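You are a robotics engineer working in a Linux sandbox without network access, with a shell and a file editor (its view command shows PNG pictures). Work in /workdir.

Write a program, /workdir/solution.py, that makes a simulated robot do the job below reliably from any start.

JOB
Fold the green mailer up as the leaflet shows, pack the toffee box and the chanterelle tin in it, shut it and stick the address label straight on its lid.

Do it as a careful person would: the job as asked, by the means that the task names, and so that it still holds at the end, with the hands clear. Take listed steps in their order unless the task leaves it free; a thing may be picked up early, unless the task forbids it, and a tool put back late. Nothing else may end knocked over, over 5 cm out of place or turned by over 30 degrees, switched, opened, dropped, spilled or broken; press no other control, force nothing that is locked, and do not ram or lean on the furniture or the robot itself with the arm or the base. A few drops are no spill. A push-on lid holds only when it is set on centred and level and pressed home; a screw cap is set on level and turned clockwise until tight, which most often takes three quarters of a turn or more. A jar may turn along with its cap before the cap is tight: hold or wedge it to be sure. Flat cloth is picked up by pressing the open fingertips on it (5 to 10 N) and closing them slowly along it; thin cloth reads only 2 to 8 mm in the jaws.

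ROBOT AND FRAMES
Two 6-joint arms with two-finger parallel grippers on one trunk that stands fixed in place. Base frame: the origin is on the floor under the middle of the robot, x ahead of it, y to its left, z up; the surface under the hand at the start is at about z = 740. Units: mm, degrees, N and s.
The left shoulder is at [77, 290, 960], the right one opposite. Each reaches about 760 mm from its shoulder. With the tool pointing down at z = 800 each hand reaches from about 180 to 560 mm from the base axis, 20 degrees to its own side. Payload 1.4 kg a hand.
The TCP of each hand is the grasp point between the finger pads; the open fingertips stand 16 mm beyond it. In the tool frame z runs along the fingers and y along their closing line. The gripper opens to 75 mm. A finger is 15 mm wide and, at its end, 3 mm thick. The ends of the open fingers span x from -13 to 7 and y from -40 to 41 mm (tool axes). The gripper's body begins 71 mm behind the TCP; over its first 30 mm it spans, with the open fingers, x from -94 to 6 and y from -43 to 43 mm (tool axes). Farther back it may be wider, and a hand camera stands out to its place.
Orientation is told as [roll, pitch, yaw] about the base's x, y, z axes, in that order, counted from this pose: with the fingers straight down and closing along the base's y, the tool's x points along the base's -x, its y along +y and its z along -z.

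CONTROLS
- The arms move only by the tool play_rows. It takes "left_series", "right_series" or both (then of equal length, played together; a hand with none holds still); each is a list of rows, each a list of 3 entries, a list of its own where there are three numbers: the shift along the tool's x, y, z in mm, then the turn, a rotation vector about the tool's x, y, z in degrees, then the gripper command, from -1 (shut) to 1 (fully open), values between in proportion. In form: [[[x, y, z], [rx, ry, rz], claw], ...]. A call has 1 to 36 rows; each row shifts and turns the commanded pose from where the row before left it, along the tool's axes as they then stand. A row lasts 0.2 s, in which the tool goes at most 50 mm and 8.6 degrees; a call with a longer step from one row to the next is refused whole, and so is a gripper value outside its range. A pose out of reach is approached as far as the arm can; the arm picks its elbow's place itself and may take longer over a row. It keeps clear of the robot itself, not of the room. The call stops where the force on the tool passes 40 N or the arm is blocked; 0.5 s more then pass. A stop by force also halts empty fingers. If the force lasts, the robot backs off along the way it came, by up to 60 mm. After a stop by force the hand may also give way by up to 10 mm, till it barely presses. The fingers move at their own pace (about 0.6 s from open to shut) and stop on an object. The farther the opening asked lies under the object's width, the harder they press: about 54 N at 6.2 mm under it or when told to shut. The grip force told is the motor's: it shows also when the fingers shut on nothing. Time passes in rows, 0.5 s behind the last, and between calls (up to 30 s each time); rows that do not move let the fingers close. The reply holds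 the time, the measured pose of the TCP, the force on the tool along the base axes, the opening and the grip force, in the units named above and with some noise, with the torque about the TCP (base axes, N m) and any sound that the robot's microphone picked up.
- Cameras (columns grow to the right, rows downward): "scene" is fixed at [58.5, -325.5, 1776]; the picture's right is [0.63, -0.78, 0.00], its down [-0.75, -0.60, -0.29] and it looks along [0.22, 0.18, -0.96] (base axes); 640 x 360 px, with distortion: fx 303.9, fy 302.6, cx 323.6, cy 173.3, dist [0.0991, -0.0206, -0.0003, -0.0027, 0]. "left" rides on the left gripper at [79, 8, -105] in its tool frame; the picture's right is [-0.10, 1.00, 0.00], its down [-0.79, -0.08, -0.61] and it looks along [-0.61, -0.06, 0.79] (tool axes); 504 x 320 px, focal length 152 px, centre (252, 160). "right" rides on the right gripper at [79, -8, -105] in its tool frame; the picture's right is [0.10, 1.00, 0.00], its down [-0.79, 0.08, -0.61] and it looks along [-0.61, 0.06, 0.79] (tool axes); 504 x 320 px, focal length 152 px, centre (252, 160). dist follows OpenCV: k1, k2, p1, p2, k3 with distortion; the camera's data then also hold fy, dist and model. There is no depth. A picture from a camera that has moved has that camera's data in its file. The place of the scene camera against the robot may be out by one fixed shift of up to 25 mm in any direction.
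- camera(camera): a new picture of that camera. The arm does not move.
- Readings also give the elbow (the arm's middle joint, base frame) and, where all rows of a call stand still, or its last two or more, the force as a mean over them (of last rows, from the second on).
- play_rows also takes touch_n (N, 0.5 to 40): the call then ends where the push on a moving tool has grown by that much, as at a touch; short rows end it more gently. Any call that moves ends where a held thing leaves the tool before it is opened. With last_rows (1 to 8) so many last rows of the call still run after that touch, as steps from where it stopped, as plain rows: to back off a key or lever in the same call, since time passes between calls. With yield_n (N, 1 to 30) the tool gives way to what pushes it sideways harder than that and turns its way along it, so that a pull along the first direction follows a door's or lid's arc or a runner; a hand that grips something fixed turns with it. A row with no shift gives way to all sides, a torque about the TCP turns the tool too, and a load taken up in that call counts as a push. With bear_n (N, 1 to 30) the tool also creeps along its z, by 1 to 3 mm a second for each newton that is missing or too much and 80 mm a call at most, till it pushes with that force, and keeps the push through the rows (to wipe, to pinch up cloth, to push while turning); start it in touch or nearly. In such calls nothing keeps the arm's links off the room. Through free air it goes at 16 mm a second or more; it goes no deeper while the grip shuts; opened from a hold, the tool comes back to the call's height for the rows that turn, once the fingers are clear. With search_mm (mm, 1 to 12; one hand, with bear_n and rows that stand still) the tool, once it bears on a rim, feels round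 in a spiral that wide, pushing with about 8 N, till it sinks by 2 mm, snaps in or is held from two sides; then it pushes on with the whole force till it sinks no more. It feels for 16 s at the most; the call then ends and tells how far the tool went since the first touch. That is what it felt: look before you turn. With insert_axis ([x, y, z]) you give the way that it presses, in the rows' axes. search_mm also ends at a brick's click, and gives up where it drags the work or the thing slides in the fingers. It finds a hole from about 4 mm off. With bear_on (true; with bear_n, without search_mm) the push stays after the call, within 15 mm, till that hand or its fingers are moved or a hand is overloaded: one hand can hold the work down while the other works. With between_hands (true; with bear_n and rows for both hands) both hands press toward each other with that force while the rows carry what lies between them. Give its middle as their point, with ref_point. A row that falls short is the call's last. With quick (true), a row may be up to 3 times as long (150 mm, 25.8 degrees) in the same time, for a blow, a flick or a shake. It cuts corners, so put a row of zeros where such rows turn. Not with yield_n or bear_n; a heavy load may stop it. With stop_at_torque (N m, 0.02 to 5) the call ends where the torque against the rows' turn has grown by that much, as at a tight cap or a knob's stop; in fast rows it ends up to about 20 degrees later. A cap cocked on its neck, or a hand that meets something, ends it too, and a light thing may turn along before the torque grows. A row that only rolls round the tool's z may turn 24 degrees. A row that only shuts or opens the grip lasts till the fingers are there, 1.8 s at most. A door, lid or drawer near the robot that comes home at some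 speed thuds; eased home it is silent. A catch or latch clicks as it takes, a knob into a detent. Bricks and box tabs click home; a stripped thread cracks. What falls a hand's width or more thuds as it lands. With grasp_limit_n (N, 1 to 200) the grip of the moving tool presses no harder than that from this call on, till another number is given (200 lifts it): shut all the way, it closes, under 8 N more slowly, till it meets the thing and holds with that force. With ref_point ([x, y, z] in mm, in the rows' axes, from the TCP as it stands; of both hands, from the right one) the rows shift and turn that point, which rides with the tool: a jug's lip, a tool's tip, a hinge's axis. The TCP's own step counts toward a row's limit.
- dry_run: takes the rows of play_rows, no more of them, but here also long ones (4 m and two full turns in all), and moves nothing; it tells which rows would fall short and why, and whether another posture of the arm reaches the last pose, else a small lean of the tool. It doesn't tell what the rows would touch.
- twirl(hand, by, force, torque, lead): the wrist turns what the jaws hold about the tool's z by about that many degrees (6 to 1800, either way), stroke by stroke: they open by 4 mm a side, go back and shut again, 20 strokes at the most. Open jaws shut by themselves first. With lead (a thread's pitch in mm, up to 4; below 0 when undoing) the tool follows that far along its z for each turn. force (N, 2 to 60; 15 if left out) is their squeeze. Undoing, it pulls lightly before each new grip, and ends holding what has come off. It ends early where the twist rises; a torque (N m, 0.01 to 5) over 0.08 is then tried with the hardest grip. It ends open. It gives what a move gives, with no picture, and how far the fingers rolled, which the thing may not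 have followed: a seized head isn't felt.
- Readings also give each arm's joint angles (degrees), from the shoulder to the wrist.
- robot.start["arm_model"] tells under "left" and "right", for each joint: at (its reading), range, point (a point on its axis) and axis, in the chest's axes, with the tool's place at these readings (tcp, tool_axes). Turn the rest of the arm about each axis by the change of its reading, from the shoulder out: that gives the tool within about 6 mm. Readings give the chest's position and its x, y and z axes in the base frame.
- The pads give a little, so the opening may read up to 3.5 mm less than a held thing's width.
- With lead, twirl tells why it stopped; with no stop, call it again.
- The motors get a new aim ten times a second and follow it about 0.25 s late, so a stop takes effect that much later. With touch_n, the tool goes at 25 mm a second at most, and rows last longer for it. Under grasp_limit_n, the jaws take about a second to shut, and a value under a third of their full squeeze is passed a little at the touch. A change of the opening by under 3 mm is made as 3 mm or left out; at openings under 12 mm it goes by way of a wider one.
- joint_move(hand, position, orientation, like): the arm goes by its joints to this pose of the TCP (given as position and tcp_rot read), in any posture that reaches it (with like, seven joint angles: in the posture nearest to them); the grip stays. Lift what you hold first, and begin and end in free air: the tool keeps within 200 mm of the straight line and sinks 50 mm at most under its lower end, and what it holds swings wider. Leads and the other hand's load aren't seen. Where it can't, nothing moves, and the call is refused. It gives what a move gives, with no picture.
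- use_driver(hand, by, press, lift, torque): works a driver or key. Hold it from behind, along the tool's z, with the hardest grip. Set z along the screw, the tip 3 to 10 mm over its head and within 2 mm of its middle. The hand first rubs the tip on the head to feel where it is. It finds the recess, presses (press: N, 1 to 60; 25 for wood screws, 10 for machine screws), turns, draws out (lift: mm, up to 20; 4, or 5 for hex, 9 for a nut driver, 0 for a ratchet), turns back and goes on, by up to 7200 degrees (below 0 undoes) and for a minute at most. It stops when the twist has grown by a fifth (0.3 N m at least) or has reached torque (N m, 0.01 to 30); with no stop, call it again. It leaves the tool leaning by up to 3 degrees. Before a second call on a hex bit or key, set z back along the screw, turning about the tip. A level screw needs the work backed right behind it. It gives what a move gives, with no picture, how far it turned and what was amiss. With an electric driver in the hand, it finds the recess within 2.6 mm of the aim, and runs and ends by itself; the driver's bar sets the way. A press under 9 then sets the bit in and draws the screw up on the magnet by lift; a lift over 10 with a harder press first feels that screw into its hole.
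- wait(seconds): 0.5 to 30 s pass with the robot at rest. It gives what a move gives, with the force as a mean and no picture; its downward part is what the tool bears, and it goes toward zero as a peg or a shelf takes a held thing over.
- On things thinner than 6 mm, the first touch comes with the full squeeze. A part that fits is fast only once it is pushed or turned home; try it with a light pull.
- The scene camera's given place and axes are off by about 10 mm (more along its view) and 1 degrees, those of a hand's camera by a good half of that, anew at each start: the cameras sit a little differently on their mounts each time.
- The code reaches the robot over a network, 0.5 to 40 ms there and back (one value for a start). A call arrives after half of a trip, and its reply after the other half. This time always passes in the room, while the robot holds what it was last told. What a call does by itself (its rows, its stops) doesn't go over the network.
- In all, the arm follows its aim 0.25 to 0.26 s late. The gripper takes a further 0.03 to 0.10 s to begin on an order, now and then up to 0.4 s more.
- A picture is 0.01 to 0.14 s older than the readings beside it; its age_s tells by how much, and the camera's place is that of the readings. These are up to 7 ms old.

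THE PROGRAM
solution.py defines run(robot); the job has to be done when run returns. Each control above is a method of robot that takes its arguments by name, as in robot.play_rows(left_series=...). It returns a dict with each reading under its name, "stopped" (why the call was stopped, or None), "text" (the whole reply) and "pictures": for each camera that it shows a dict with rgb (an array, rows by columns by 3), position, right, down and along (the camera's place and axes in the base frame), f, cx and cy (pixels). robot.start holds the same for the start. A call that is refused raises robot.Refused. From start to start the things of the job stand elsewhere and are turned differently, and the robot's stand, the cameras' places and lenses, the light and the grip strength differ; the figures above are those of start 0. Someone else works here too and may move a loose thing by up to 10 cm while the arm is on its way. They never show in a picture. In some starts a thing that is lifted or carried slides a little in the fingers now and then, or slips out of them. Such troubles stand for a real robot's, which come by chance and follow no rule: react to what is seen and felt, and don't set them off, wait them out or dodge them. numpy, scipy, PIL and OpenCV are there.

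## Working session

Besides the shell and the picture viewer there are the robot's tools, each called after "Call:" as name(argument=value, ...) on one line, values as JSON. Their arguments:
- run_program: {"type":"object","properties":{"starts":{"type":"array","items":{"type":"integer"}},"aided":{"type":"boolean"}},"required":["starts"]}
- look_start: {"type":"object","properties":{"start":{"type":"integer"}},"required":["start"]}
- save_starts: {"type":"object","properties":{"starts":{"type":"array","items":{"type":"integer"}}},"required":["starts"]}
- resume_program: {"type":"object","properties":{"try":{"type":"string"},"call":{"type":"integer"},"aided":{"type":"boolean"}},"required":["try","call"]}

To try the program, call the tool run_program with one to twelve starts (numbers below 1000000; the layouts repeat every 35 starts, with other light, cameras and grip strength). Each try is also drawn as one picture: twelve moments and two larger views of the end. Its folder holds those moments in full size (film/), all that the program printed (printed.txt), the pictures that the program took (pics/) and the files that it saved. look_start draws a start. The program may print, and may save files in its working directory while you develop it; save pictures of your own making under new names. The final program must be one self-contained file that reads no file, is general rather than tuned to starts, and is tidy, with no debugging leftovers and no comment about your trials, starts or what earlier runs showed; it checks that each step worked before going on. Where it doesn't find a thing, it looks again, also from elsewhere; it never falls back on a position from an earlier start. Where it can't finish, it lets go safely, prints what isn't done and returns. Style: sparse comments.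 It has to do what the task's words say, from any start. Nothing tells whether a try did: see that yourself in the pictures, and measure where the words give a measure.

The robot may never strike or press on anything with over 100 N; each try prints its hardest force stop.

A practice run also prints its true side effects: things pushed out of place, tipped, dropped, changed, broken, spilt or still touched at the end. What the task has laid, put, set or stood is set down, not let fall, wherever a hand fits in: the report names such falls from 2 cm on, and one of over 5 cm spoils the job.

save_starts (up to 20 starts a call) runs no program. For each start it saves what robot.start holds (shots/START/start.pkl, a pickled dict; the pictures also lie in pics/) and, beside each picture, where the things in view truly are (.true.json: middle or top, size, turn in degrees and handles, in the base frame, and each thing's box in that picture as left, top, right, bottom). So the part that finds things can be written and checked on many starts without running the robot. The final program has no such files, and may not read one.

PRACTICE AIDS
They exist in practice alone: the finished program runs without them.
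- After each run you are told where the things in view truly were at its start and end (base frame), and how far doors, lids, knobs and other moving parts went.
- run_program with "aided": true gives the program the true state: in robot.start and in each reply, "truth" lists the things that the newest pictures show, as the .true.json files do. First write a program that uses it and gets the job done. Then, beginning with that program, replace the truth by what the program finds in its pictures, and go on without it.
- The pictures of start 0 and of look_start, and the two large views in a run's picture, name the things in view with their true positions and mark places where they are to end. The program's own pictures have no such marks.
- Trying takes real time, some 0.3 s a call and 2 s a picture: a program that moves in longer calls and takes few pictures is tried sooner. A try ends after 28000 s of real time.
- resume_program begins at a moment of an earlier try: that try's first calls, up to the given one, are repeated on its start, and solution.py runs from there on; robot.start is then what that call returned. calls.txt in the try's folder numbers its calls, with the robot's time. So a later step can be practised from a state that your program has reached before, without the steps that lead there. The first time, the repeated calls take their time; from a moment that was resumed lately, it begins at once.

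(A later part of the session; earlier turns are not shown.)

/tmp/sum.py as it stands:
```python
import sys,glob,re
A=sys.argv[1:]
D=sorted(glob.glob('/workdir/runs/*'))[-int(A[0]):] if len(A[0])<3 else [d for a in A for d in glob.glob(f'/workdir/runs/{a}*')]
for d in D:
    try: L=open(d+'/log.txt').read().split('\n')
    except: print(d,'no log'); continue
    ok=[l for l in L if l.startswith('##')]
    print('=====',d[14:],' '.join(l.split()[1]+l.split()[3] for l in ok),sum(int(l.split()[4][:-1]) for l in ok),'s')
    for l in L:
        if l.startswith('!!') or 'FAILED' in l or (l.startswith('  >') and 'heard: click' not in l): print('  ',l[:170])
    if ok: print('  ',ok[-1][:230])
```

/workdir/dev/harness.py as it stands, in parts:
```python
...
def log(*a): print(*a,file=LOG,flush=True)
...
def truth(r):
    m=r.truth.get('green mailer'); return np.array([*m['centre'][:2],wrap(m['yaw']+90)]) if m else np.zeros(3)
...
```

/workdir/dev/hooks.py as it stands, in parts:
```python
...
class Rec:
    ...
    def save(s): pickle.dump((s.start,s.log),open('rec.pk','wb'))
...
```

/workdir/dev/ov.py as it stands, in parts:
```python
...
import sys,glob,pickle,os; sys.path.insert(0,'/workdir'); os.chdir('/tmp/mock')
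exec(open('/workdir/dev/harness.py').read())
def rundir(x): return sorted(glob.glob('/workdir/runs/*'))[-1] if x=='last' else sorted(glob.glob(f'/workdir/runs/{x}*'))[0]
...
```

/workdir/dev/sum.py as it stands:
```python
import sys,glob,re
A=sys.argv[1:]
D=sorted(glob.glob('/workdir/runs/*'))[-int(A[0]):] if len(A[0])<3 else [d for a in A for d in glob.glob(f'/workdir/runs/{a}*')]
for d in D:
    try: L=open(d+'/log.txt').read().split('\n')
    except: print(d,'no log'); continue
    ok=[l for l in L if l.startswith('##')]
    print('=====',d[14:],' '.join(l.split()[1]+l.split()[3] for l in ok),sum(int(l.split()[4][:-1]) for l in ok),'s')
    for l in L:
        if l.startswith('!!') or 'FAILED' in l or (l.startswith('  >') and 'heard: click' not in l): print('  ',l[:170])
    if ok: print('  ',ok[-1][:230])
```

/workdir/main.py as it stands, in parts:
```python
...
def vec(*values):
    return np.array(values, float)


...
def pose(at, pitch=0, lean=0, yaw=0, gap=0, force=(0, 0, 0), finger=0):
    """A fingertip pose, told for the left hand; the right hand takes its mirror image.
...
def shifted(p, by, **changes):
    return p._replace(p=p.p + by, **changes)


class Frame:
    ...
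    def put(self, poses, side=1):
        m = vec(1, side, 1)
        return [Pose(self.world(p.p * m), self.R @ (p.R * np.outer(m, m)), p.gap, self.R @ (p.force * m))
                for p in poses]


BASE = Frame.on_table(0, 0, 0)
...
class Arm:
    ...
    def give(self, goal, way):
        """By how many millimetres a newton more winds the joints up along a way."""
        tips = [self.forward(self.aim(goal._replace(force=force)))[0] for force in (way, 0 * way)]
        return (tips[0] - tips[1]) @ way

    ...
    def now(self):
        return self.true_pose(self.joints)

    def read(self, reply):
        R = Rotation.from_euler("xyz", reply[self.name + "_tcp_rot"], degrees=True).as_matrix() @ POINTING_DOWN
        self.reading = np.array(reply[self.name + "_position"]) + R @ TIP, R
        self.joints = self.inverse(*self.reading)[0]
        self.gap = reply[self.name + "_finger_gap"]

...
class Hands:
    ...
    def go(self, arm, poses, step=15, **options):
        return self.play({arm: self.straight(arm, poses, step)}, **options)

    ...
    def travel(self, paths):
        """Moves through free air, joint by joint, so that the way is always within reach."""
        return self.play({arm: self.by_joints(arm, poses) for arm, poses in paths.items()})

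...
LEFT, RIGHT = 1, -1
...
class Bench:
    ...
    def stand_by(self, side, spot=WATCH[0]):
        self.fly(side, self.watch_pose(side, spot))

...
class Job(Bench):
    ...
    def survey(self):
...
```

Call:
run_program(starts=[2,26,29,4], aided=true)

```text
start 2: the program ran to its end; ended at 478 s after 232 calls; force stops 1, the hardest at 40 N; side effects: parcel front is still touched; parcel left inner is still touched; picture: runs/086_start2/film.png
truly, at the start (base frame, mm): green mailer middle [548.0, -29.0, 741.0], turned 120.0 degrees; toffee box middle [450.0, 341.0, 749.0], turned -72.0 degrees; green mailer inside top [544.0, -31.0, 743.0], turned 120.0 degrees; chanterelle tin middle [338.0, 261.0, 749.0], turned -165.0 degrees; address label middle [485.0, -396.0, 815.0], turned -53.0 degrees; green mailer tuck flap middle [328.0, -158.0, 741.0], turned to -0.0 degrees (shut 90.0, open 0.0); green mailer lid middle [399.0, -116.0, 741.0], turned to -0.0 degrees (shut 90.0, open 0.0); green mailer right lid wing middle [345.0, -26.0, 741.0], turned to 0.0 degrees (shut 90.0, open 0.0); green mailer right inner wall middle [451.0, 136.0, 741.0], turned to 0.0 degrees (shut 90.0, open 0.0); green mailer right wall top middle [468.0, 107.0, 741.0], turned to 0.0 degrees (shut 90.0, open 0.0); green mailer back wall middle [472.0, -73.0, 741.0], turned to -0.0 degrees (shut 90.0, open 0.0); green mailer left lid wing middle [451.0, -207.0, 741.0], turned to 0.0 degrees (shut 90.0, open 0.0); green mailer right back ear middle [416.0, 27.0, 741.0], turned to 0.0 degrees (shut 90.0, open 0.0); green mailer right outer wall middle [485.0, 78.0, 741.0], turned to -0.0 degrees (shut 90.0, open 0.0); green mailer left back ear middle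 [532.0, -172.0, 741.0], turned to 0.0 degrees (shut 90.0, open 0.0); green mailer right front ear middle [564.0, 113.0, 741.0], turned to -0.0 degrees (shut 90.0, open 0.0)
truly, at the end (base frame, mm): green mailer middle [406.0, -56.0, 742.0], turned -100.0 degrees; toffee box middle [450.0, 341.0, 749.0], turned -72.0 degrees; green mailer inside top [410.0, -57.0, 743.0], turned -100.0 degrees; chanterelle tin middle [328.0, 336.0, 749.0], turned -167.0 degrees; address label middle [485.0, -396.0, 815.0], turned -53.0 degrees; green mailer left inner wall middle [429.0, 75.0, 821.0], turned to 20.0 degrees (shut 90.0, open 0.0); green mailer right front ear middle [358.0, -144.0, 771.0], turned to 79.2 degrees (shut 90.0, open 0.0); green mailer front wall middle [350.0, -46.0, 772.0], turned to 89.5 degrees (shut 90.0, open 0.0); green mailer left wall top middle [430.0, 79.0, 788.0], turned to 33.9 degrees (shut 90.0, open 0.0); green mailer left front ear middle [391.0, 40.0, 771.0], turned to 85.5 degrees (shut 90.0, open 0.0); green mailer left outer wall middle [426.0, 57.0, 763.0], turned to 45.1 degrees (shut 90.0, open 0.0); green mailer right outer wall middle [385.0, -178.0, 742.0], turned to 0.6 degrees (shut 90.0, open 0.0); green mailer left back ear middle [460.0, 31.0, 775.0], turned to 78.6 degrees (shut 90.0, open 0.0); green mailer right back ear middle [427.0, -156.0, 775.0], turned to 79.7 degrees (shut 90.0, open 0.0); green mailer right wall top middle [379.0, -212.0, 742.0], turned to 0.7 degrees (shut 90.0, open 0.0); green mailer left lid wing middle [528.0, 28.0, 843.0], turned to 0.2 degrees (shut 90.0, open 0.0)
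truly, parts that move: green mailer tuck flap turns from 90 (shut) to 0 (open) degrees: -0 at the start, -0 to 24.4 on the way, 7.2 at the end; green mailer lid turns from 90 (shut) to 0 (open) degrees: -0 at the start, -59.4 to 6 on the way, -31.7 at the end; green mailer right lid wing turns from 90 (shut) to 0 (open) degrees: 0 at the start, -0.2 to 0.2 on the way, 0.1 at the end; green mailer right inner wall turns from 90 (shut) to 0 (open) degrees: 0 at the start, 0 to 0.3 on the way, 0.3 at the end; green mailer right wall top turns from 90 (shut) to 0 (open) degrees: 0 at the start, -0.3 to 0.7 on the way, 0.7 at the end; green mailer back wall turns from 90 (shut) to 0 (open) degrees: -0 at the start, -0 to 154 on the way, 81.5 at the end; green mailer left lid wing turns from 90 (shut) to 0 (open) degrees: 0 at the start, 0 to 0.3 on the way, 0.2 at the end; green mailer right back ear turns from 90 (shut) to 0 (open) degrees: 0 at the start, -55.7 to 136.7 on the way, 79.7 at the end
6 FAIL 232

start 26: the program ran to its end; ended at 473 s after 229 calls; force stops 1, the hardest at 40 N; side effects: parcel front is still touched; picture: runs/086_start26/film.png
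truly, at the start (base frame, mm): green mailer middle [401.0, 37.0, 741.0], turned -155.0 degrees; toffee box middle [376.0, 330.0, 749.0], turned -50.0 degrees; green mailer inside top [402.0, 34.0, 743.0], turned -155.0 degrees; chanterelle tin middle [258.0, 207.0, 749.0], turned 10.0 degrees; address label middle [405.0, -388.0, 815.0], turned -52.0 degrees; green mailer right wall top middle [258.0, -30.0, 741.0], turned to 0.0 degrees (shut 90.0, open 0.0); green mailer right inner wall middle [228.0, -44.0, 741.0], turned to 0.0 degrees (shut 90.0, open 0.0); green mailer right outer wall middle [288.0, -15.0, 741.0], turned to -0.0 degrees (shut 90.0, open 0.0); green mailer right back ear middle [333.0, -89.0, 741.0], turned to 0.0 degrees (shut 90.0, open 0.0); green mailer front wall middle [364.0, 116.0, 741.0], turned to 0.0 degrees (shut 90.0, open 0.0); green mailer right front ear middle [260.0, 66.0, 741.0], turned to -0.0 degrees (shut 90.0, open 0.0); green mailer right lid wing middle [380.0, -164.0, 741.0], turned to 0.0 degrees (shut 90.0, open 0.0); green mailer left front ear middle [469.0, 164.0, 741.0], turned to -0.0 degrees (shut 90.0, open 0.0); green mailer back wall middle [438.0, -42.0, 741.0], turned to -0.0 degrees (shut 90.0, open 0.0); green mailer lid middle [474.0, -119.0, 741.0], turned to -0.0 degrees (shut 90.0, open 0.0); green mailer left outer wall middle [513.0, 90.0, 741.0], turned to -0.0 degrees (shut 90.0, open 0.0)
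truly, at the end (base frame, mm): green mailer middle [380.0, -21.0, 741.0], turned -105.0 degrees; toffee box middle [371.0, 370.0, 749.0], turned -50.0 degrees; green mailer inside top [384.0, -22.0, 743.0], turned -105.0 degrees; chanterelle tin middle [265.0, 324.0, 749.0], turned 12.0 degrees; address label middle [405.0, -388.0, 815.0], turned -52.0 degrees; green mailer right front ear middle [325.0, -104.0, 771.0], turned to 78.8 degrees (shut 90.0, open 0.0); green mailer left wall top middle [404.0, 66.0, 803.0], turned to 81.7 degrees (shut 90.0, open 0.0); green mailer front wall middle [326.0, -6.0, 772.0], turned to 90.1 degrees (shut 90.0, open 0.0); green mailer left inner wall middle [403.0, 62.0, 773.0], turned to 97.5 degrees (shut 90.0, open 0.0); green mailer left outer wall middle [405.0, 69.0, 772.0], turned to 89.6 degrees (shut 90.0, open 0.0); green mailer left back ear middle [435.0, 57.0, 771.0], turned to 89.5 degrees (shut 90.0, open 0.0); green mailer right back ear middle [388.0, -119.0, 771.0], turned to 83.4 degrees (shut 90.0, open 0.0); green mailer right outer wall middle [348.0, -141.0, 742.0], turned to 0.8 degrees (shut 90.0, open 0.0); green mailer left lid wing middle [498.0, 55.0, 846.0], turned to 0.2 degrees (shut 90.0, open 0.0); green mailer right wall top middle [339.0, -174.0, 742.0], turned to 0.6 degrees (shut 90.0, open 0.0); green mailer back wall middle [436.0, -36.0, 772.0], turned to 88.1 degrees (shut 90.0, open 0.0)
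truly, parts that move: green mailer right wall top turns from 90 (shut) to 0 (open) degrees: 0 at the start, 0 to 0.6 on the way, 0.6 at the end; green mailer right inner wall turns from 90 (shut) to 0 (open) degrees: 0 at the start, 0 to 0.3 on the way, 0.3 at the end; green mailer right outer wall turns from 90 (shut) to 0 (open) degrees: -0 at the start, -0.1 to 4.5 on the way, 0.8 at the end; green mailer right back ear turns from 90 (shut) to 0 (open) degrees: 0 at the start, -73 to 142.8 on the way, 83.4 at the end; green mailer front wall turns from 90 (shut) to 0 (open) degrees: 0 at the start, 0 to 141.7 on the way, 90.1 at the end; green mailer right front ear turns from 90 (shut) to 0 (open) degrees: -0 at the start, -0.6 to 136 on the way, 78.8 at the end; green mailer right lid wing turns from 90 (shut) to 0 (open) degrees: 0 at the start, 0 to 0.2 on the way, 0.2 at the end; green mailer left front ear turns from 90 (shut) to 0 (open) degrees: -0 at the start, -14.3 to 139.2 on the way, 89.5 at the end
6 FAIL 229

start 29: the program ran to its end; ended at 776 s after 376 calls; force stops 0; side effects: none; picture: runs/086_start29/film.png
truly, at the start (base frame, mm): green mailer middle [415.0, 198.0, 741.0], turned -130.0 degrees; toffee box middle [543.0, 460.0, 749.0], turned -8.0 degrees; green mailer inside top [418.0, 195.0, 743.0], turned -130.0 degrees; chanterelle tin middle [374.0, 446.0, 749.0], turned -122.0 degrees; address label middle [376.0, -217.0, 815.0], turned -92.0 degrees; green mailer right inner wall middle [292.0, 52.0, 741.0], turned to 0.0 degrees (shut 90.0, open 0.0); green mailer right wall top middle [313.0, 77.0, 741.0], turned to 0.0 degrees (shut 90.0, open 0.0); green mailer right outer wall middle [335.0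, 103.0, 741.0], turned to -0.0 degrees (shut 90.0, open 0.0); green mailer front wall middle [348.0, 254.0, 741.0], turned to 0.0 degrees (shut 90.0, open 0.0); green mailer right back ear middle [406.0, 55.0, 741.0], turned to 0.0 degrees (shut 90.0, open 0.0); green mailer right front ear middle [275.0, 165.0, 741.0], turned to -0.0 degrees (shut 90.0, open 0.0); green mailer left front ear middle [423.0, 341.0, 741.0], turned to -0.0 degrees (shut 90.0, open 0.0); green mailer right lid wing middle [480.0, 6.0, 741.0], turned to 0.0 degrees (shut 90.0, open 0.0); green mailer left outer wall middle [495.0, 293.0, 741.0], turned to -0.0 degrees (shut 90.0, open 0.0); label feeder middle [402.0, -218.0, 777.0], turned -92.0 degrees; green mailer left wall top middle [517.0, 319.0, 741.0], turned to 0.0 degrees (shut 90.0, open 0.0)
truly, at the end (base frame, mm): green mailer middle [329.0, 20.0, 742.0], turned -103.0 degrees; toffee box middle [325.0, 21.0, 752.0], turned -105.0 degrees; chanterelle tin middle [327.0, 25.0, 770.0], turned 75.0 degrees; address label middle [376.0, -217.0, 815.0], turned -92.0 degrees; green mailer left lid wing middle [356.0, 120.0, 820.0], turned to -18.9 degrees (shut 90.0, open 0.0); green mailer left wall top middle [349.0, 108.0, 802.0], turned to 95.0 degrees (shut 90.0, open 0.0); green mailer left outer wall middle [350.0, 111.0, 772.0], turned to 89.5 degrees (shut 90.0, open 0.0); green mailer lid middle [332.0, 19.0, 813.0], turned to 80.3 degrees (shut 90.0, open 0.0); green mailer tuck flap middle [278.0, 32.0, 796.0], turned to 96.9 degrees (shut 90.0, open 0.0); green mailer front wall middle [274.0, 33.0, 772.0], turned to 89.5 degrees (shut 90.0, open 0.0); green mailer right lid wing middle [310.0, -82.0, 820.0],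 turned to -19.4 degrees (shut 90.0, open 0.0); label feeder middle [402.0, -218.0, 777.0], turned -92.0 degrees; green mailer right outer wall middle [308.0, -71.0, 772.0], turned to 89.5 degrees (shut 90.0, open 0.0); flower wreath middle [410.0, -423.0, 818.0], turned -90.0 degrees; flower wreath middle [410.0, -537.0, 818.0], turned -90.0 degrees; peg dancer middle [320.0, -560.0, 766.0], turned -97.0 degrees
truly, parts that move: green mailer right inner wall turns from 90 (shut) to 0 (open) degrees: 0 at the start, 0 to 99.7 on the way, 85.9 at the end; green mailer right wall top turns from 90 (shut) to 0 (open) degrees: 0 at the start, -0.3 to 95 on the way, 95 at the end; green mailer right outer wall turns from 90 (shut) to 0 (open) degrees: -0 at the start, -0 to 89.8 on the way, 89.5 at the end; green mailer front wall turns from 90 (shut) to 0 (open) degrees: 0 at the start, 0 to 139.6 on the way, 89.5 at the end; green mailer right back ear turns from 90 (shut) to 0 (open) degrees: 0 at the start, -73.6 to 144.7 on the way, 89.5 at the end; green mailer right front ear turns from 90 (shut) to 0 (open) degrees: -0 at the start, -9.7 to 136 on the way, 89.5 at the end; green mailer left front ear turns from 90 (shut) to 0 (open) degrees: -0 at the start, -9.7 to 134.9 on the way, 89.5 at the end; green mailer right lid wing turns from 90 (shut) to 0 (open) degrees: 0 at the start, -25.9 to 3.2 on the way, -19.4 at the end
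11 FAIL 376

start 4: the program ran to its end; ended at 345 s after 185 calls; force stops 0; side effects: none; picture: runs/086_start4/film.png
truly, at the start (base frame, mm): green mailer middle [455.0, 11.0, 741.0], turned -105.0 degrees; toffee box middle [608.0, 248.0, 749.0], turned -173.0 degrees; green mailer inside top [459.0, 10.0, 743.0], turned -105.0 degrees; chanterelle tin middle [395.0, 333.0, 749.0], turned -52.0 degrees; address label middle [598.0, -357.0, 815.0], turned -74.0 degrees; green mailer right front ear middle [343.0, -78.0, 741.0], turned to -0.0 degrees (shut 90.0, open 0.0); green mailer left front ear middle [401.0, 144.0, 741.0], turned to -0.0 degrees (shut 90.0, open 0.0); green mailer right outer wall middle [423.0, -109.0, 741.0], turned to -0.0 degrees (shut 90.0, open 0.0); green mailer right wall top middle [415.0, -142.0, 741.0], turned to 0.0 degrees (shut 90.0, open 0.0); green mailer right inner wall middle [406.0, -174.0, 741.0], turned to 0.0 degrees (shut 90.0, open 0.0); green mailer front wall middle [371.0, 33.0, 741.0], turned to 0.0 degrees (shut 90.0, open 0.0); green mailer left outer wall middle [486.0, 131.0, 741.0], turned to -0.0 degrees (shut 90.0, open 0.0); green mailer left wall top middle [495.0, 163.0, 741.0], turned to 0.0 degrees (shut 90.0, open 0.0); green mailer left inner wall middle [504.0, 196.0, 741.0], turned to 0.0 degrees (shut 90.0, open 0.0); green mailer right back ear middle [508.0, -122.0, 741.0], turned to 0.0 degrees (shut 90.0, open 0.0); green mailer left back ear middle [567.0, 100.0, 741.0], turned to 0.0 degrees (shut 90.0, open 0.0)
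truly, at the end (base frame, mm): green mailer middle [367.0, -69.0, 742.0], turned -5.0 degrees; toffee box middle [513.0, 357.0, 749.0], turned -174.0 degrees; green mailer inside top [367.0, -65.0, 743.0], turned -5.0 degrees; chanterelle tin middle [395.0, 333.0, 749.0], turned -52.0 degrees; address label middle [598.0, -357.0, 815.0], turned -74.0 degrees; green mailer tuck flap middle [389.0, 184.0, 741.0], turned to 0.0 degrees (shut 90.0, open 0.0); green mailer right inner wall middle [557.0, -86.0, 742.0], turned to 0.0 degrees (shut 90.0, open 0.0); green mailer right wall top middle [524.0, -83.0, 742.0], turned to 0.0 degrees (shut 90.0, open 0.0); green mailer lid middle [382.0, 103.0, 742.0], turned to 0.0 degrees (shut 90.0, open 0.0); green mailer right outer wall middle [490.0, -80.0, 742.0], turned to 0.0 degrees (shut 90.0, open 0.0); green mailer right lid wing middle [486.0, 94.0, 742.0], turned to 0.3 degrees (shut 90.0, open 0.0); green mailer right front ear middle [473.0, -164.0, 742.0], turned to 0.4 degrees (shut 90.0, open 0.0); green mailer right back ear middle [489.0, 6.0, 742.0], turned to 0.1 degrees (shut 90.0, open 0.0); green mailer left lid wing middle [278.0, 113.0, 742.0], turned to 0.7 degrees (shut 90.0, open 0.0); green mailer back wall middle [374.0, 18.0, 742.0], turned to -0.0 degrees (shut 90.0, open 0.0); green mailer left back ear middle [260.0, 26.0, 742.0], turned to 0.4 degrees (shut 90.0, open 0.0)
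truly, parts that move: green mailer right front ear turns from 90 (shut) to 0 (open) degrees: -0 at the start, -0 to 0.4 on the way, 0.4 at the end; green mailer left front ear turns from 90 (shut) to 0 (open) degrees: -0 at the start, -0 to 0.3 on the way, 0.3 at the end; green mailer right outer wall turns from 90 (shut) to 0 (open) degrees: -0 at the start, -0 to 0.2 on the way, 0 at the end; green mailer right wall top turns from 90 (shut) to 0 (open) degrees: 0 at the start, -0.2 to 0.6 on the way, 0 at the end; green mailer right inner wall turns from 90 (shut) to 0 (open) degrees: 0 at the start, -0.1 to 0.2 on the way, 0 at the end; green mailer front wall turns from 90 (shut) to 0 (open) degrees: 0 at the start, 0 to 0.2 on the way, 0.2 at the end; green mailer left outer wall turns from 90 (shut) to 0 (open) degrees: -0 at the start, -0.4 to -0 on the way, -0.4 at the end; green mailer left wall top turns from 90 (shut) to 0 (open) degrees: 0 at the start, 0 to 0 on the way, -0 at the end
2 FAIL 185
```

```bash
cd /workdir; python3 /tmp/sum.py 4 | cut -c1-230
```

```text
===== 086_start2 0@27 1@45 2@114 3@149 4@167 5@186 6@232 1049 s
     > 51 ['stopped in row 15 (left hand): the force on the tool passed its limit at 40 N (the readings are from after the stop); the commanded pose is now the measured one'
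    [51] l FAILED off [-32.5 128.5  -7.8] F [-0. -3. -8.] felt [-9.  0.  2.] gap 0.0
    [51] r FAILED off [232.2 -36.8   0.3] F [-3.  2. -8.] felt [-8.  1.  1.] gap 0.0
   !! [51] Setback: the blank could not be moved.
   !! [203] Setback: the wall's tabs did not click home.
   !! [232] Setback: the wall's tabs did not click home.
   ## 6 FAIL @232 241s [406. -56. -10.] fr90 ba82 li-32 tu7 lfe86 lbe79 lo45 lr34 li20 rfe79 rbe80  
===== 086_start26 0@27 1@63 2@109 3@144 4@162 5@181 6@229 1024 s
    [194] l FAILED off [ 4.9 -2.3 11.8] F [ 0.  0. -2.] felt [ 3. -3. -1.] gap 8.6
   !! [194] Setback: the left hand was stopped.
   !! [229] Setback: the wall's tabs did not click home.
   ## 6 FAIL @229 225s [380. -21. -15.] fr90 ba88 li-37 tu8 lfe90 lbe90 lo90 lr82 li98 rfe79 rbe83  
===== 086_start29 0@27 1@33 2@129 3@172 4@190 5@209 6@226 7@244 8@262 9@277 10@314 11@376 1763 s
   !! [341] Setback: the lid did not stay shut.
   !! [376] Setback: the lid did not stay shut.
   ## 11 FAIL @376 313s [329.  20. -13.] fr90 ba89 li80 tu97 lfe90 lbe90 lw-19 lo90 lr95 li84 rfe90 rbe90 rw-19 ro90 rr95 ri86  
===== 086_start4 0@27 1@33 2@185 749 s
   !! [105] Setback: the blank does not get to its place.
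   !! [185] Setback: the blank does not get to its place.
   ## 2 FAIL @185 608s [367. -69.  85.]   
```

```bash
cd /workdir; for s in 4 2; do echo "--- $s"; sed -n '/== 2/,/== 3/p' runs/086_start$s/log.txt | cut -c1-130 | head -34; done
```

```text
--- 4
== 2 raise the front wall
 [37] look True [441.  17. -14.] d [-0. -0. -0.] err [-14.   6.   1.] [(216, 0.88)] 
 [38] l  off [-0.5  0.1 -1.7] F [ 0.  0. -8.] felt [-6.  1.  8.] gap 0.0
 [38] r  off [-0.1 -0.8 -1.9] F [ 0.  0. -8.] felt [ 0. -1.  7.] gap 0.0
 [39] l  off [-8.6  2.  -2.2] F [-3.  0. -8.] felt [ 4. -0.  7.] gap 0.0
 [39] r  off [-0.2 -5.1 -3. ] F [ 3.  2. -8.] felt [-9. -3.  7.] gap 0.0
 [42] look True [420.  -9.  43.] d [-17.  43. -24.] err [-13.   6.   2.] [(55, 0.22), (241, 0.85)] 
 [46] look True [418.  -7.  43.] d [-2.  2. -0.] err [-15.   8.   2.] [(190, 0.92)] 
 [47] l  off [-2.1  2.2 -2.5] F [ 0.  0. -8.] felt [-2. -2.  7.] gap 0.0
 [47] r  off [ 1.7 -4.4 -1.6] F [ 0.  0. -8.] felt [-2. -1.  8.] gap 0.0
 [48] l  off [ 6.   1.3 -1.7] F [-3.  0. -8.] felt [6. 1. 8.] gap 0.0
 [48] r  off [-6.6 -4.3 -1.8] F [-3.  0. -8.] felt [ 0. -2.  7.] gap 0.0
 [51] look True [371. -53.  71.] d [-15.  12. -19.] err [-14.   7.   1.] [(46, 0.29), (241, 0.87)] 
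 [55] look True [372. -55.  71.] d [ 1. -1. -0.] err [-13.   5.   1.] [(243, 0.91)] 
 [56] l  off [-1.3  3.4 -2.4] F [ 0.  0. -8.] felt [-5. -0.  7.] gap 0.0
 [56] r  off [-0.6 -2.2 -2.3] F [ 0.  0. -8.] felt [-3.  0.  8.] gap 0.0
 [57] l  off [-1.6 -0.3 -1.3] F [-2.  2. -8.] felt [ 3. -3.  4.] gap 0.0
 [57] r  off [-5.8 -2.2 -1.6] F [-2.  2. -8.] felt [3. 1. 1.] gap 0.0
 [60] look True [373. -73.  85.] d [-13.  -8.  -5.] err [-11.   6.   2.] [(204, 0.87)] 
 [64] look True [373. -72.  85.] d [-0.  1. -0.] err [-11.   7.   2.] [(226, 0.85)] 
 [65] l  off [ 0.2  2.  -1.9] F [ 0.  0. -8.] felt [-3. -1.  8.] gap 0.0
 [65] r  off [-0.4 -3.4 -2.8] F [ 0.  0. -8.] felt [4. 1. 7.] gap 0.0
 [66] l  off [-1.8  0.5 -1. ] F [-2.  2. -8.] felt [ 6. -2.  4.] gap 0.0
 [66] r  off [-8.3 -1.6 -2.1] F [-2.  2. -8.] felt [4. 0. 4.] gap 0.0
 [69] look True [394. -81.  91.] d [  8. -16.   1.] err [-9.  7.  1.] [(226, 0.9)] 
 [73] look True [393. -82.  91.] d [-1. -1. -0.] err [-10.   6.   1.] [(211, 0.87)] 
 [74] l  off [-1.5  1.2 -1.7] F [ 0.  0. -8.] felt [-0.  0.  6.] gap 0.0
 [74] r  off [-0.8 -4.8 -2.2] F [ 0.  0. -8.] felt [ 6. -0.  4.] gap 0.0
 [75] l  off [-5.9  1.3 -1.2] F [-2.  2. -8.] felt [ 5. -1.  3.] gap 0.0
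 [75] r  off [ 5.5 -7.4 -5.1] F [-2.  2. -8.] felt [ 1. -5.  8.] gap 0.0
 [78] look True [355. -53.  89.] d [-31.  12.  -1.] err [-11.   8.   1.] [(166, 0.86)] 
 [82] look True [356. -55.  90.] d [ 1. -2.  1.] err [-10.   6.   2.] [(193, 0.86)] 
 [83] l  off [-0.7  2.8 -1.4] F [ 0.  0. -8.] felt [2. 0. 9.] gap 0.0
 [83] r  off [ 0.5 -4.4 -3.4] F [ 0.  0. -8.] felt [-6. -0.  6.] gap 0.0
--- 2
== 2 raise the front wall
 [49] look True [ 535.  -27. -149.] d [0. 2. 0.] err [-13.   2.   1.] [(238, 0.88)] 
 [50] l  off [-0.7  0.1 -5.8] F [ 0.  0. -8.] felt [3. 0. 7.] gap 0.0
 [50] r  off [-2.2 -1.9 -1.7] F [ 0.  0. -8.] felt [-5.  0.  9.] gap 0.0
  > 51 ['stopped in row 15 (left hand): the force on the tool passed its limit at 40 N (the readings are from after the stop); the
 [51] l FAILED off [-32.5 128.5  -7.8] F [-0. -3. -8.] felt [-9.  0.  2.] gap 0.0
 [51] r FAILED off [232.2 -36.8   0.3] F [-3.  2. -8.] felt [-8.  1.  1.] gap 0.0
!! [51] Setback: the blank could not be moved.
 [59] look True [ 509.  -49. -166.] d [18.  5. 35.] err [-11.   1.   0.] [(75, 0.28), (362, 0.87)] 
 [63] look True [ 503.  -50. -166.] d [-6. -1. -0.] err [-17.  -0.   0.] [(182, 0.8), (182, 0.8)] 
 [64] l  off [ 1.3  3.2 -4.8] F [ 0.  0. -8.] felt [-3.  1. 10.] gap 0.0
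 [64] r  off [-2.7 -2.8 -2.6] F [ 0.  0. -8.] felt [-3. -1.  9.] gap 0.0
 [65] l  off [ 5.   7.8 -5.1] F [ 3.  1. -8.] felt [-1.  3.  8.] gap 0.0
 [65] r  off [ 6.3 -3.3 -0. ] F [-2.  2. -8.] felt [ 3. -7. 15.] gap 0.0
 [68] look True [453. -69. 142.] d [31.  2. 29.] err [-13.   2.   1.] [(58, 0.32), (274, 0.88)] 
 [72] look True [454. -71. 142.] d [ 1. -2. -0.] err [-12.   0.   1.] [(229, 0.92)] 
 [73] l  off [ 0.3  4.2 -4.4] F [ 0.  0. -8.] felt [ 2. -2.  6.] gap 0.0
 [73] r  off [-2.2 -1.9 -1.8] F [ 0.  0. -8.] felt [-0.  1.  7.] gap 0.0
 [74] l  off [-0.9  5.6 -5.4] F [ 3. -1. -8.] felt [-5.  2.  6.] gap 0.0
 [74] r  off [ 1.9 -3.9 -0.6] F [-3.  1. -8.] felt [ 3. -1.  8.] gap 0.0
 [77] look True [406. -65. 110.] d [20.  0. 20.] err [-14.   1.   0.] [(51, 0.25), (201, 0.9)] 
 [81] look True [405. -63. 110.] d [-1.  2. -0.] err [-15.   3.  -0.] [(178, 0.79), (177, 0.79)] 
 [82] l  off [ 0.3  4.2 -4. ] F [ 0.  0. -8.] felt [-2. -1.  5.] gap 0.0
 [82] r  off [-0.8 -1.8 -1.3] F [ 0.  0. -8.] felt [ 5.  0. 10.] gap 0.0
 [83] l  off [-2.   5.2 -4.7] F [-2.  2. -8.] felt [-0. -2.  6.] gap 0.0
 [83] r  off [ 0.6 -0.9 -2.1] F [-2.  2. -8.] felt [ 1. -2.  9.] gap 0.0
 [86] look True [399. -73.  96.] d [13. -8.  6.] err [-9.  2.  0.] [(189, 0.89)] 
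 [90] look True [400. -72.  97.] d [1. 1. 0.] err [-8.  3.  1.] [(180, 0.88)] 
 [91] l  off [ 0.3  5.  -4.2] F [ 0.  0. -8.] felt [-1. -0.  6.] gap 0.0
 [91] r  off [-2.4 -2.2 -2.3] F [ 0.  0. -8.] felt [-2. -2. 12.] gap 0.0
 [92] l  off [ 0.9  6.3 -4.3] F [ 2.  1. -8.] felt [-4. -2.  4.] gap 0.0
 [92] r  off [ 2.9  0.4 -2.3] F [-2. -2. -8.] felt [7. 2. 7.] gap 0.0
 [95] look True [393. -68.  93.] d [ 7. -3.  3.] err [-9.  2.  1.] [(199, 0.87)] 
 [98] look True [394. -68.  93.] d [ 1. -0. -0.] err [-8.  2.  1.] [(113, 0.72), (112, 0.71)] 
```

```bash
cd /workdir; for s in 26 29; do echo "--- $s"; sed -n '/== 2/,/== 3/p' runs/086_start$s/log.txt | grep -v "F \[ 0.  0. -8.\]" | cut -c1-110 | head -42; done
```

```text
--- 26
== 2 raise the front wall
 [67] look True [397.  34. -66.] d [ 1. -0. -0.] err [-4. -3. -1.] [(246, 0.77), (246, 0.77)] 
 [69] l  off [ 8.3 -0.9 -2.2] F [-2. -2. -8.] felt [ 4.  4. 12.] gap 0.0
 [69] r  off [-7.2 -4.1 -0.9] F [ 1.  3. -8.] felt [-6. -8. 12.] gap 0.0
 [72] look True [319.  -7.  10.] d [ -9.  29. -26.] err [-6. -1. -0.] [(36, 0.16), (203, 0.8)] 
 [76] look True [320.  -7.   9.] d [ 0. -0. -1.] err [-5. -1. -1.] [(265, 0.9)] 
 [78] l  off [-9.   5.2 -2.5] F [-3. -1. -8.] felt [0. 3. 9.] gap 0.0
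 [78] r  off [-2.2 -8.3 -0.3] F [ 2.  2. -8.] felt [ 0. -5. 12.] gap 0.0
 [81] look True [371. -27.  80.] d [-15.   8. -10.] err [-3. -0. -0.] [(210, 0.82)] 
 [85] look True [372. -28.  79.] d [ 1. -1. -0.] err [-2. -1. -1.] [(208, 0.84)] 
 [87] l  off [ 7.4  3.4 -3.6] F [-3. -1. -8.] felt [5. 4. 9.] gap 0.0
 [87] r  off [-5.4 -4.9 -0.7] F [ 2.  2. -8.] felt [-9. -8. 10.] gap 0.0
 [90] look True [381. -33.  87.] d [-5.  2. -3.] err [-2.  0. -0.] [(216, 0.79), (217, 0.79)] 
 [93] look True [380. -34.  87.] d [-0. -1.  0.] err [-3. -1.  0.] [(128, 0.76), (126, 0.75)] 
 [94] l  off [ 0.9  3.4 -5.6] F [ -0.  -2. -22.] felt [-1.  1. 20.] gap 0.0
 [96] look True [376. -35.  87.] d [-4. -1. -0.] err [-7. -2. -0.] [(41, 0.89)] 
 [97] r  off [ 3.8  3.  -0.8] F [  0.   0. -12.] felt [ 0. -1. 11.] gap 0.0
 [98] r  off [3.8 3.8 0.1] F [ 1. 12.  0.] felt [ -4. -13.   1.] gap 0.0
 [102] look True [374. -31.  86.] d [-2.  4. -1.] err [-9.  2. -1.] [(72, 0.86)] fr8/9
 [103] r  off [-2.6 -5.6  0.5] F [ 0.  2. -3.] felt [ 0. -9. 10.] gap 0.0
 [109] look True [376. -33.  87.] d [ 2. -2.  1.] err [-6. -0. -0.] [(322, 0.87), (322, 0.87)] fr87/84
## 2 ok @109 191s [382. -33.  87.] fr84  
== 3 raise the back wall
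--- 29
== 2 raise the front wall
 [37] look True [404. 209. -38.] d [ 1.  4. -0.] err [-11.  11.   2.] [(259, 0.84)] 
 [39] l  off [ 0.9 -2.  -0.1] F [-1. -3. -8.] felt [2. 0. 4.] gap 0.0
 [39] r  off [-5.2  0.  -1.8] F [ 3.  1. -8.] felt [-8. -3.  7.] gap 0.0
 [42] look True [382. 135.  33.] d [ -6.  24. -28.] err [-9. 10.  3.] [(33, 0.21), (144, 0.79)] 
 [46] look True [383. 138.  32.] d [ 1.  3. -1.] err [-8. 13.  2.] [(205, 0.85)] 
 [48] l  off [ 1.7 -1.4 -1.5] F [-3. -1. -8.] felt [ 5. -1.  6.] gap 0.0
 [48] r  off [-4.5  3.9 -1. ] F [-0.  3. -8.] felt [-1. -1.  7.] gap 0.0
 [51] look True [345.  50.  76.] d [-17.  10. -14.] err [-3.  8.  3.] [(196, 0.87)] 
 [55] look True [346.  49.  76.] d [ 0. -1. -0.] err [-2.  7.  3.] [(167, 0.83)] 
 [57] l  off [-1.  -0.  -1.9] F [-3. -0. -8.] felt [6. 2. 6.] gap 0.0
 [57] r  off [-1.5 -0.2 -1.6] F [ 1.  3. -8.] felt [-10.  -4.   8.] gap 0.0
 [60] look True [356.  40.  88.] d [-6.  0. -2.] err [-3.  8.  3.] [(189, 0.86)] 
 [63] look True [356.  40.  88.] d [ 0. -0.  0.] err [-3.  8.  3.] [(109, 0.83)] 
 [64] l  off [-2.9  3.1 -4.2] F [ -0.  -2. -22.] felt [ 0.  5. 23.] gap 0.0
 [66] look True [352.  41.  87.] d [-5.  1. -1.] err [-7.  9.  2.] [(50, 0.91)] 
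 [67] r  off [ 4.9  6.5 -2.6] F [  0.   0. -12.] felt [-1. -2. 12.] gap 0.0
 [68] r  off [ 3.2  3.8 -0.9] F [ 1. 12.  0.] felt [ 2. -8. -1.] gap 0.0
 [75] look True [355.  40.  88.] d [ 3. -1.  1.] err [-3.  9.  3.] [(191, 0.81)] fr10/8
 [77] l  off [-1.8  2.9 -4.8] F [ 1.  3. -8.] felt [-3. -4.  5.] gap 0.0
 [77] r  off [-0.2  1.6 -0.1] F [ 1.  3. -8.] felt [-7. -7. 10.] gap 0.0
 [80] look True [367.  83.  86.] d [-19. -32.  -4.] err [-3. 17.  1.] [(141, 0.68), (163, 0.7)] fr14/8
 [84] look True [367.  75.  88.] d [ 0. -8.  2.] err [-3.  9.  3.] [(188, 0.83)] fr11/8
 [86] l  off [-1.   1.8 -2.5] F [ 0.  3. -8.] felt [-2. -4.  6.] gap 0.0
 [86] r  off [-1.7  0.8  0.1] F [ 1.  3. -8.] felt [-2. -2.  8.] gap 0.0
 [89] look True [371.  91.  87.] d [-15. -24.  -3.] err [-2. 10.  3.] [(164, 0.7), (164, 0.71)] fr11/8
 [93] look True [370.  90.  87.] d [-1. -1. -0.] err [-3.  9.  3.] [(187, 0.8)] fr11/8
 [95] l  off [-0.5  1.  -2.4] F [ 0.  3. -8.] felt [-2. -4.  6.] gap 0.0
 [95] r  off [-1.7  1.8  0.7] F [ 1.  3. -8.] felt [ 3. -1.  6.] gap 0.0
 [98] look True [373. 100.  87.] d [-13. -15.  -3.] err [-3. 10.  3.] [(169, 0.77), (171, 0.78)] fr11/8
 [102] look True [372.  99.  87.] d [-1. -1. -0.] err [-4.  9.  3.] [(179, 0.78), (179, 0.78)] fr11/8
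 [104] l  off [ 1.   2.1 -2.5] F [ 0.  3. -8.] felt [-2. -4.  6.] gap 0.0
 [104] r  off [-1.  1. -0.] F [ 2.  3. -8.] felt [-8. -4. 10.] gap 0.0
 [107] look True [375. 104.  88.] d [-11. -11.  -2.] err [-3. 10.  4.] [(169, 0.72), (170, 0.73)] fr11/8
 [111] look True [374. 103.  87.] d [-1. -1. -0.] err [-4.  9.  3.] [(178, 0.75), (179, 0.75)] fr11/8
 [113] l  off [ 0.9  1.8 -2.4] F [ 0.  3. -8.] felt [-2. -4.  5.] gap 0.0
 [113] r  off [-1.4 -0.   0.3] F [ 2.  3. -8.] felt [-1. -2.  7.] gap 0.0
 [116] look True [376. 107.  88.] d [-10.  -8.  -2.] err [-3. 10.  3.] [(164, 0.7), (167, 0.68)] fr11/8
 [119] look True [373. 108.  88.] d [-3.  0. -0.] err [-6. 11.  3.] [(101, 0.74), (101, 0.75)] fr11/8
 [120] l  off [-0.3  3.1 -4. ] F [ -0.  -2. -22.] felt [-2.  2. 21.] gap 0.0
 [122] look True [372. 109.  86.] d [-1.  1. -2.] err [-7. 12.  1.] [(83, 0.93)] fr9/8
 [123] r  off [-3.  -1.5  0.9] F [ 0.  2. -3.] felt [-5. -8.  7.] gap 0.0
```

```bash
cd /workdir; cat > solution.py <<'E'
exec(open('/workdir/dev/harness.py').read())
def run(robot):
    r=Rec(robot); J=Job(r); RR[0]=r; J.survey(); H=J.hands; a=H.left
    J.stand_by(RIGHT); e=J.mailer.place-truth(r)
    for ori in ((5,35,0,0),(5,35,90,0),(10,0,0,0),(5,15,90,0),(5,35,45,0),(5,35,90,10),(5,50,90,0),(5,20,0,0)):
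        out=[]
        for d in (vec(0,70,0),vec(0,-70,0)):
            t0=truth(r); c=vec(*(t0+e)[:2],0)
            P=lambda p,z,F=(0,0,0): BASE.put([pose(p+z*Z,*ori[:3],ori[3],F)])[0]
            H.travel({a:[P(c,45)]}); H.go(a,[P(c,10),P(c,2),P(c,2,(0,0,-10))],8); p0=a.now.p; t0=truth(r)
            H.go(a,[P(c+d*k,2,(0,0,-10)) for k in (.5,1)],10); p1=a.now.p; t1=truth(r); F=r.last['left_contact_force']; off=p1-a.goal.p
            H.go(a,[a.now._replace(gap=ori[3]),shifted(a.now._replace(gap=ori[3]),30*Z)],10)
            out.append(f'finger {(p1-p0)[1]:.0f} card {(t1-t0)} off {off.round()} F {np.round(F)} give {a.give(a.goal,Y):.1f}')
        log(ori,*out,sep='\n   ')
    r.save()
E
```

```text
(no output)
```

Call:
run_program(starts=[1], aided=true)

```text
start 1: the program crashed; ended at 57 s after 36 calls; force stops 0; side effects: none; picture: runs/087_start1/film.png
truly, at the start (base frame, mm): green mailer middle [400.0, 17.0, 741.0], turned 14.0 degrees; toffee box middle [461.0, 317.0, 749.0], turned -91.0 degrees; green mailer inside top [399.0, 21.0, 743.0], turned 14.0 degrees; chanterelle tin middle [305.0, 362.0, 749.0], turned -100.0 degrees; address label middle [240.0, -363.0, 815.0], turned -107.0 degrees; green mailer left front ear middle [309.0, -93.0, 741.0], turned to -0.0 degrees (shut 90.0, open 0.0); green mailer lid middle [359.0, 185.0, 741.0], turned to -0.0 degrees (shut 90.0, open 0.0); green mailer tuck flap middle [339.0, 264.0, 741.0], turned to -0.0 degrees (shut 90.0, open 0.0); green mailer left lid wing middle [257.0, 160.0, 741.0], turned to 0.0 degrees (shut 90.0, open 0.0); green mailer back wall middle [379.0, 102.0, 741.0], turned to -0.0 degrees (shut 90.0, open 0.0); green mailer left outer wall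 middle [280.0, -12.0, 741.0], turned to -0.0 degrees (shut 90.0, open 0.0); green mailer left wall top middle [247.0, -20.0, 741.0], turned to 0.0 degrees (shut 90.0, open 0.0); green mailer front wall middle [421.0, -67.0, 741.0], turned to 0.0 degrees (shut 90.0, open 0.0); green mailer right lid wing middle [460.0, 211.0, 741.0], turned to 0.0 degrees (shut 90.0, open 0.0); green mailer left inner wall middle [215.0, -28.0, 741.0], turned to 0.0 degrees (shut 90.0, open 0.0); green mailer left back ear middle [268.0, 73.0, 741.0], turned to 0.0 degrees (shut 90.0, open 0.0)
truly, at the end (base frame, mm): green mailer middle [395.0, -4.0, 741.0], turned 14.0 degrees; toffee box middle [466.0, 342.0, 749.0], turned -96.0 degrees; green mailer inside top [394.0, -1.0, 743.0], turned 14.0 degrees; chanterelle tin middle [300.0, 376.0, 749.0], turned -97.0 degrees; address label middle [240.0, -363.0, 815.0], turned -107.0 degrees; green mailer back wall middle [374.0, 80.0, 742.0], turned to 0.0 degrees (shut 90.0, open 0.0); green mailer front wall middle [415.0, -89.0, 742.0], turned to 0.1 degrees (shut 90.0, open 0.0); green mailer left outer wall middle [274.0, -34.0, 742.0], turned to 0.0 degrees (shut 90.0, open 0.0); green mailer right outer wall middle [515.0, 25.0, 742.0], turned to 0.0 degrees (shut 90.0, open 0.0); green mailer left back ear middle [263.0, 51.0, 742.0], turned to 0.0 degrees (shut 90.0, open 0.0); green mailer right back ear middle [486.0, 106.0, 742.0], turned to 0.0 degrees (shut 90.0, open 0.0); green mailer left front ear middle [304.0, -115.0, 742.0], turned to 0.0 degrees (shut 90.0, open 0.0); green mailer right front ear middle [527.0, -60.0, 742.0], turned to 0.0 degrees (shut 90.0, open 0.0); green mailer left wall top middle [241.0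, -42.0, 742.0], turned to -0.0 degrees (shut 90.0, open 0.0); green mailer right wall top middle [548.0, 33.0, 742.0], turned to 0.0 degrees (shut 90.0, open 0.0); green mailer lid middle [353.0, 163.0, 742.0], turned to -0.0 degrees (shut 90.0, open 0.0)
truly, parts that move: green mailer left front ear turns from 90 (shut) to 0 (open) degrees: -0 at the start, -0 to -0 on the way, 0 at the end; green mailer lid turns from 90 (shut) to 0 (open) degrees: -0 at the start, -0.1 to -0 on the way, -0 at the end; green mailer tuck flap turns from 90 (shut) to 0 (open) degrees: -0 at the start, -0 to -0 on the way, -0 at the end; green mailer left lid wing turns from 90 (shut) to 0 (open) degrees: 0 at the start, 0 to 0 on the way, 0 at the end; green mailer back wall turns from 90 (shut) to 0 (open) degrees: -0 at the start, -0 to 0.1 on the way, 0 at the end; green mailer left outer wall turns from 90 (shut) to 0 (open) degrees: -0 at the start, -0 to 0.5 on the way, 0 at the end; green mailer left wall top turns from 90 (shut) to 0 (open) degrees: 0 at the start, 0 to 0 on the way, -0 at the end; green mailer front wall turns from 90 (shut) to 0 (open) degrees: 0 at the start, 0 to 0.1 on the way, 0.1 at the end
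Traceback (most recent call last):
  File "solution.py", line 14, in run
    log(ori,*out,sep='\n   ')
    ~~~^^^^^^^^^^^^^^^^^^^^^^
TypeError: log() got an unexpected keyword argument 'sep'
```

```bash
cd /workdir; grep -v "^ \[" runs/087_start1/log.txt | cut -c1-150
```

```text
(no output)
```

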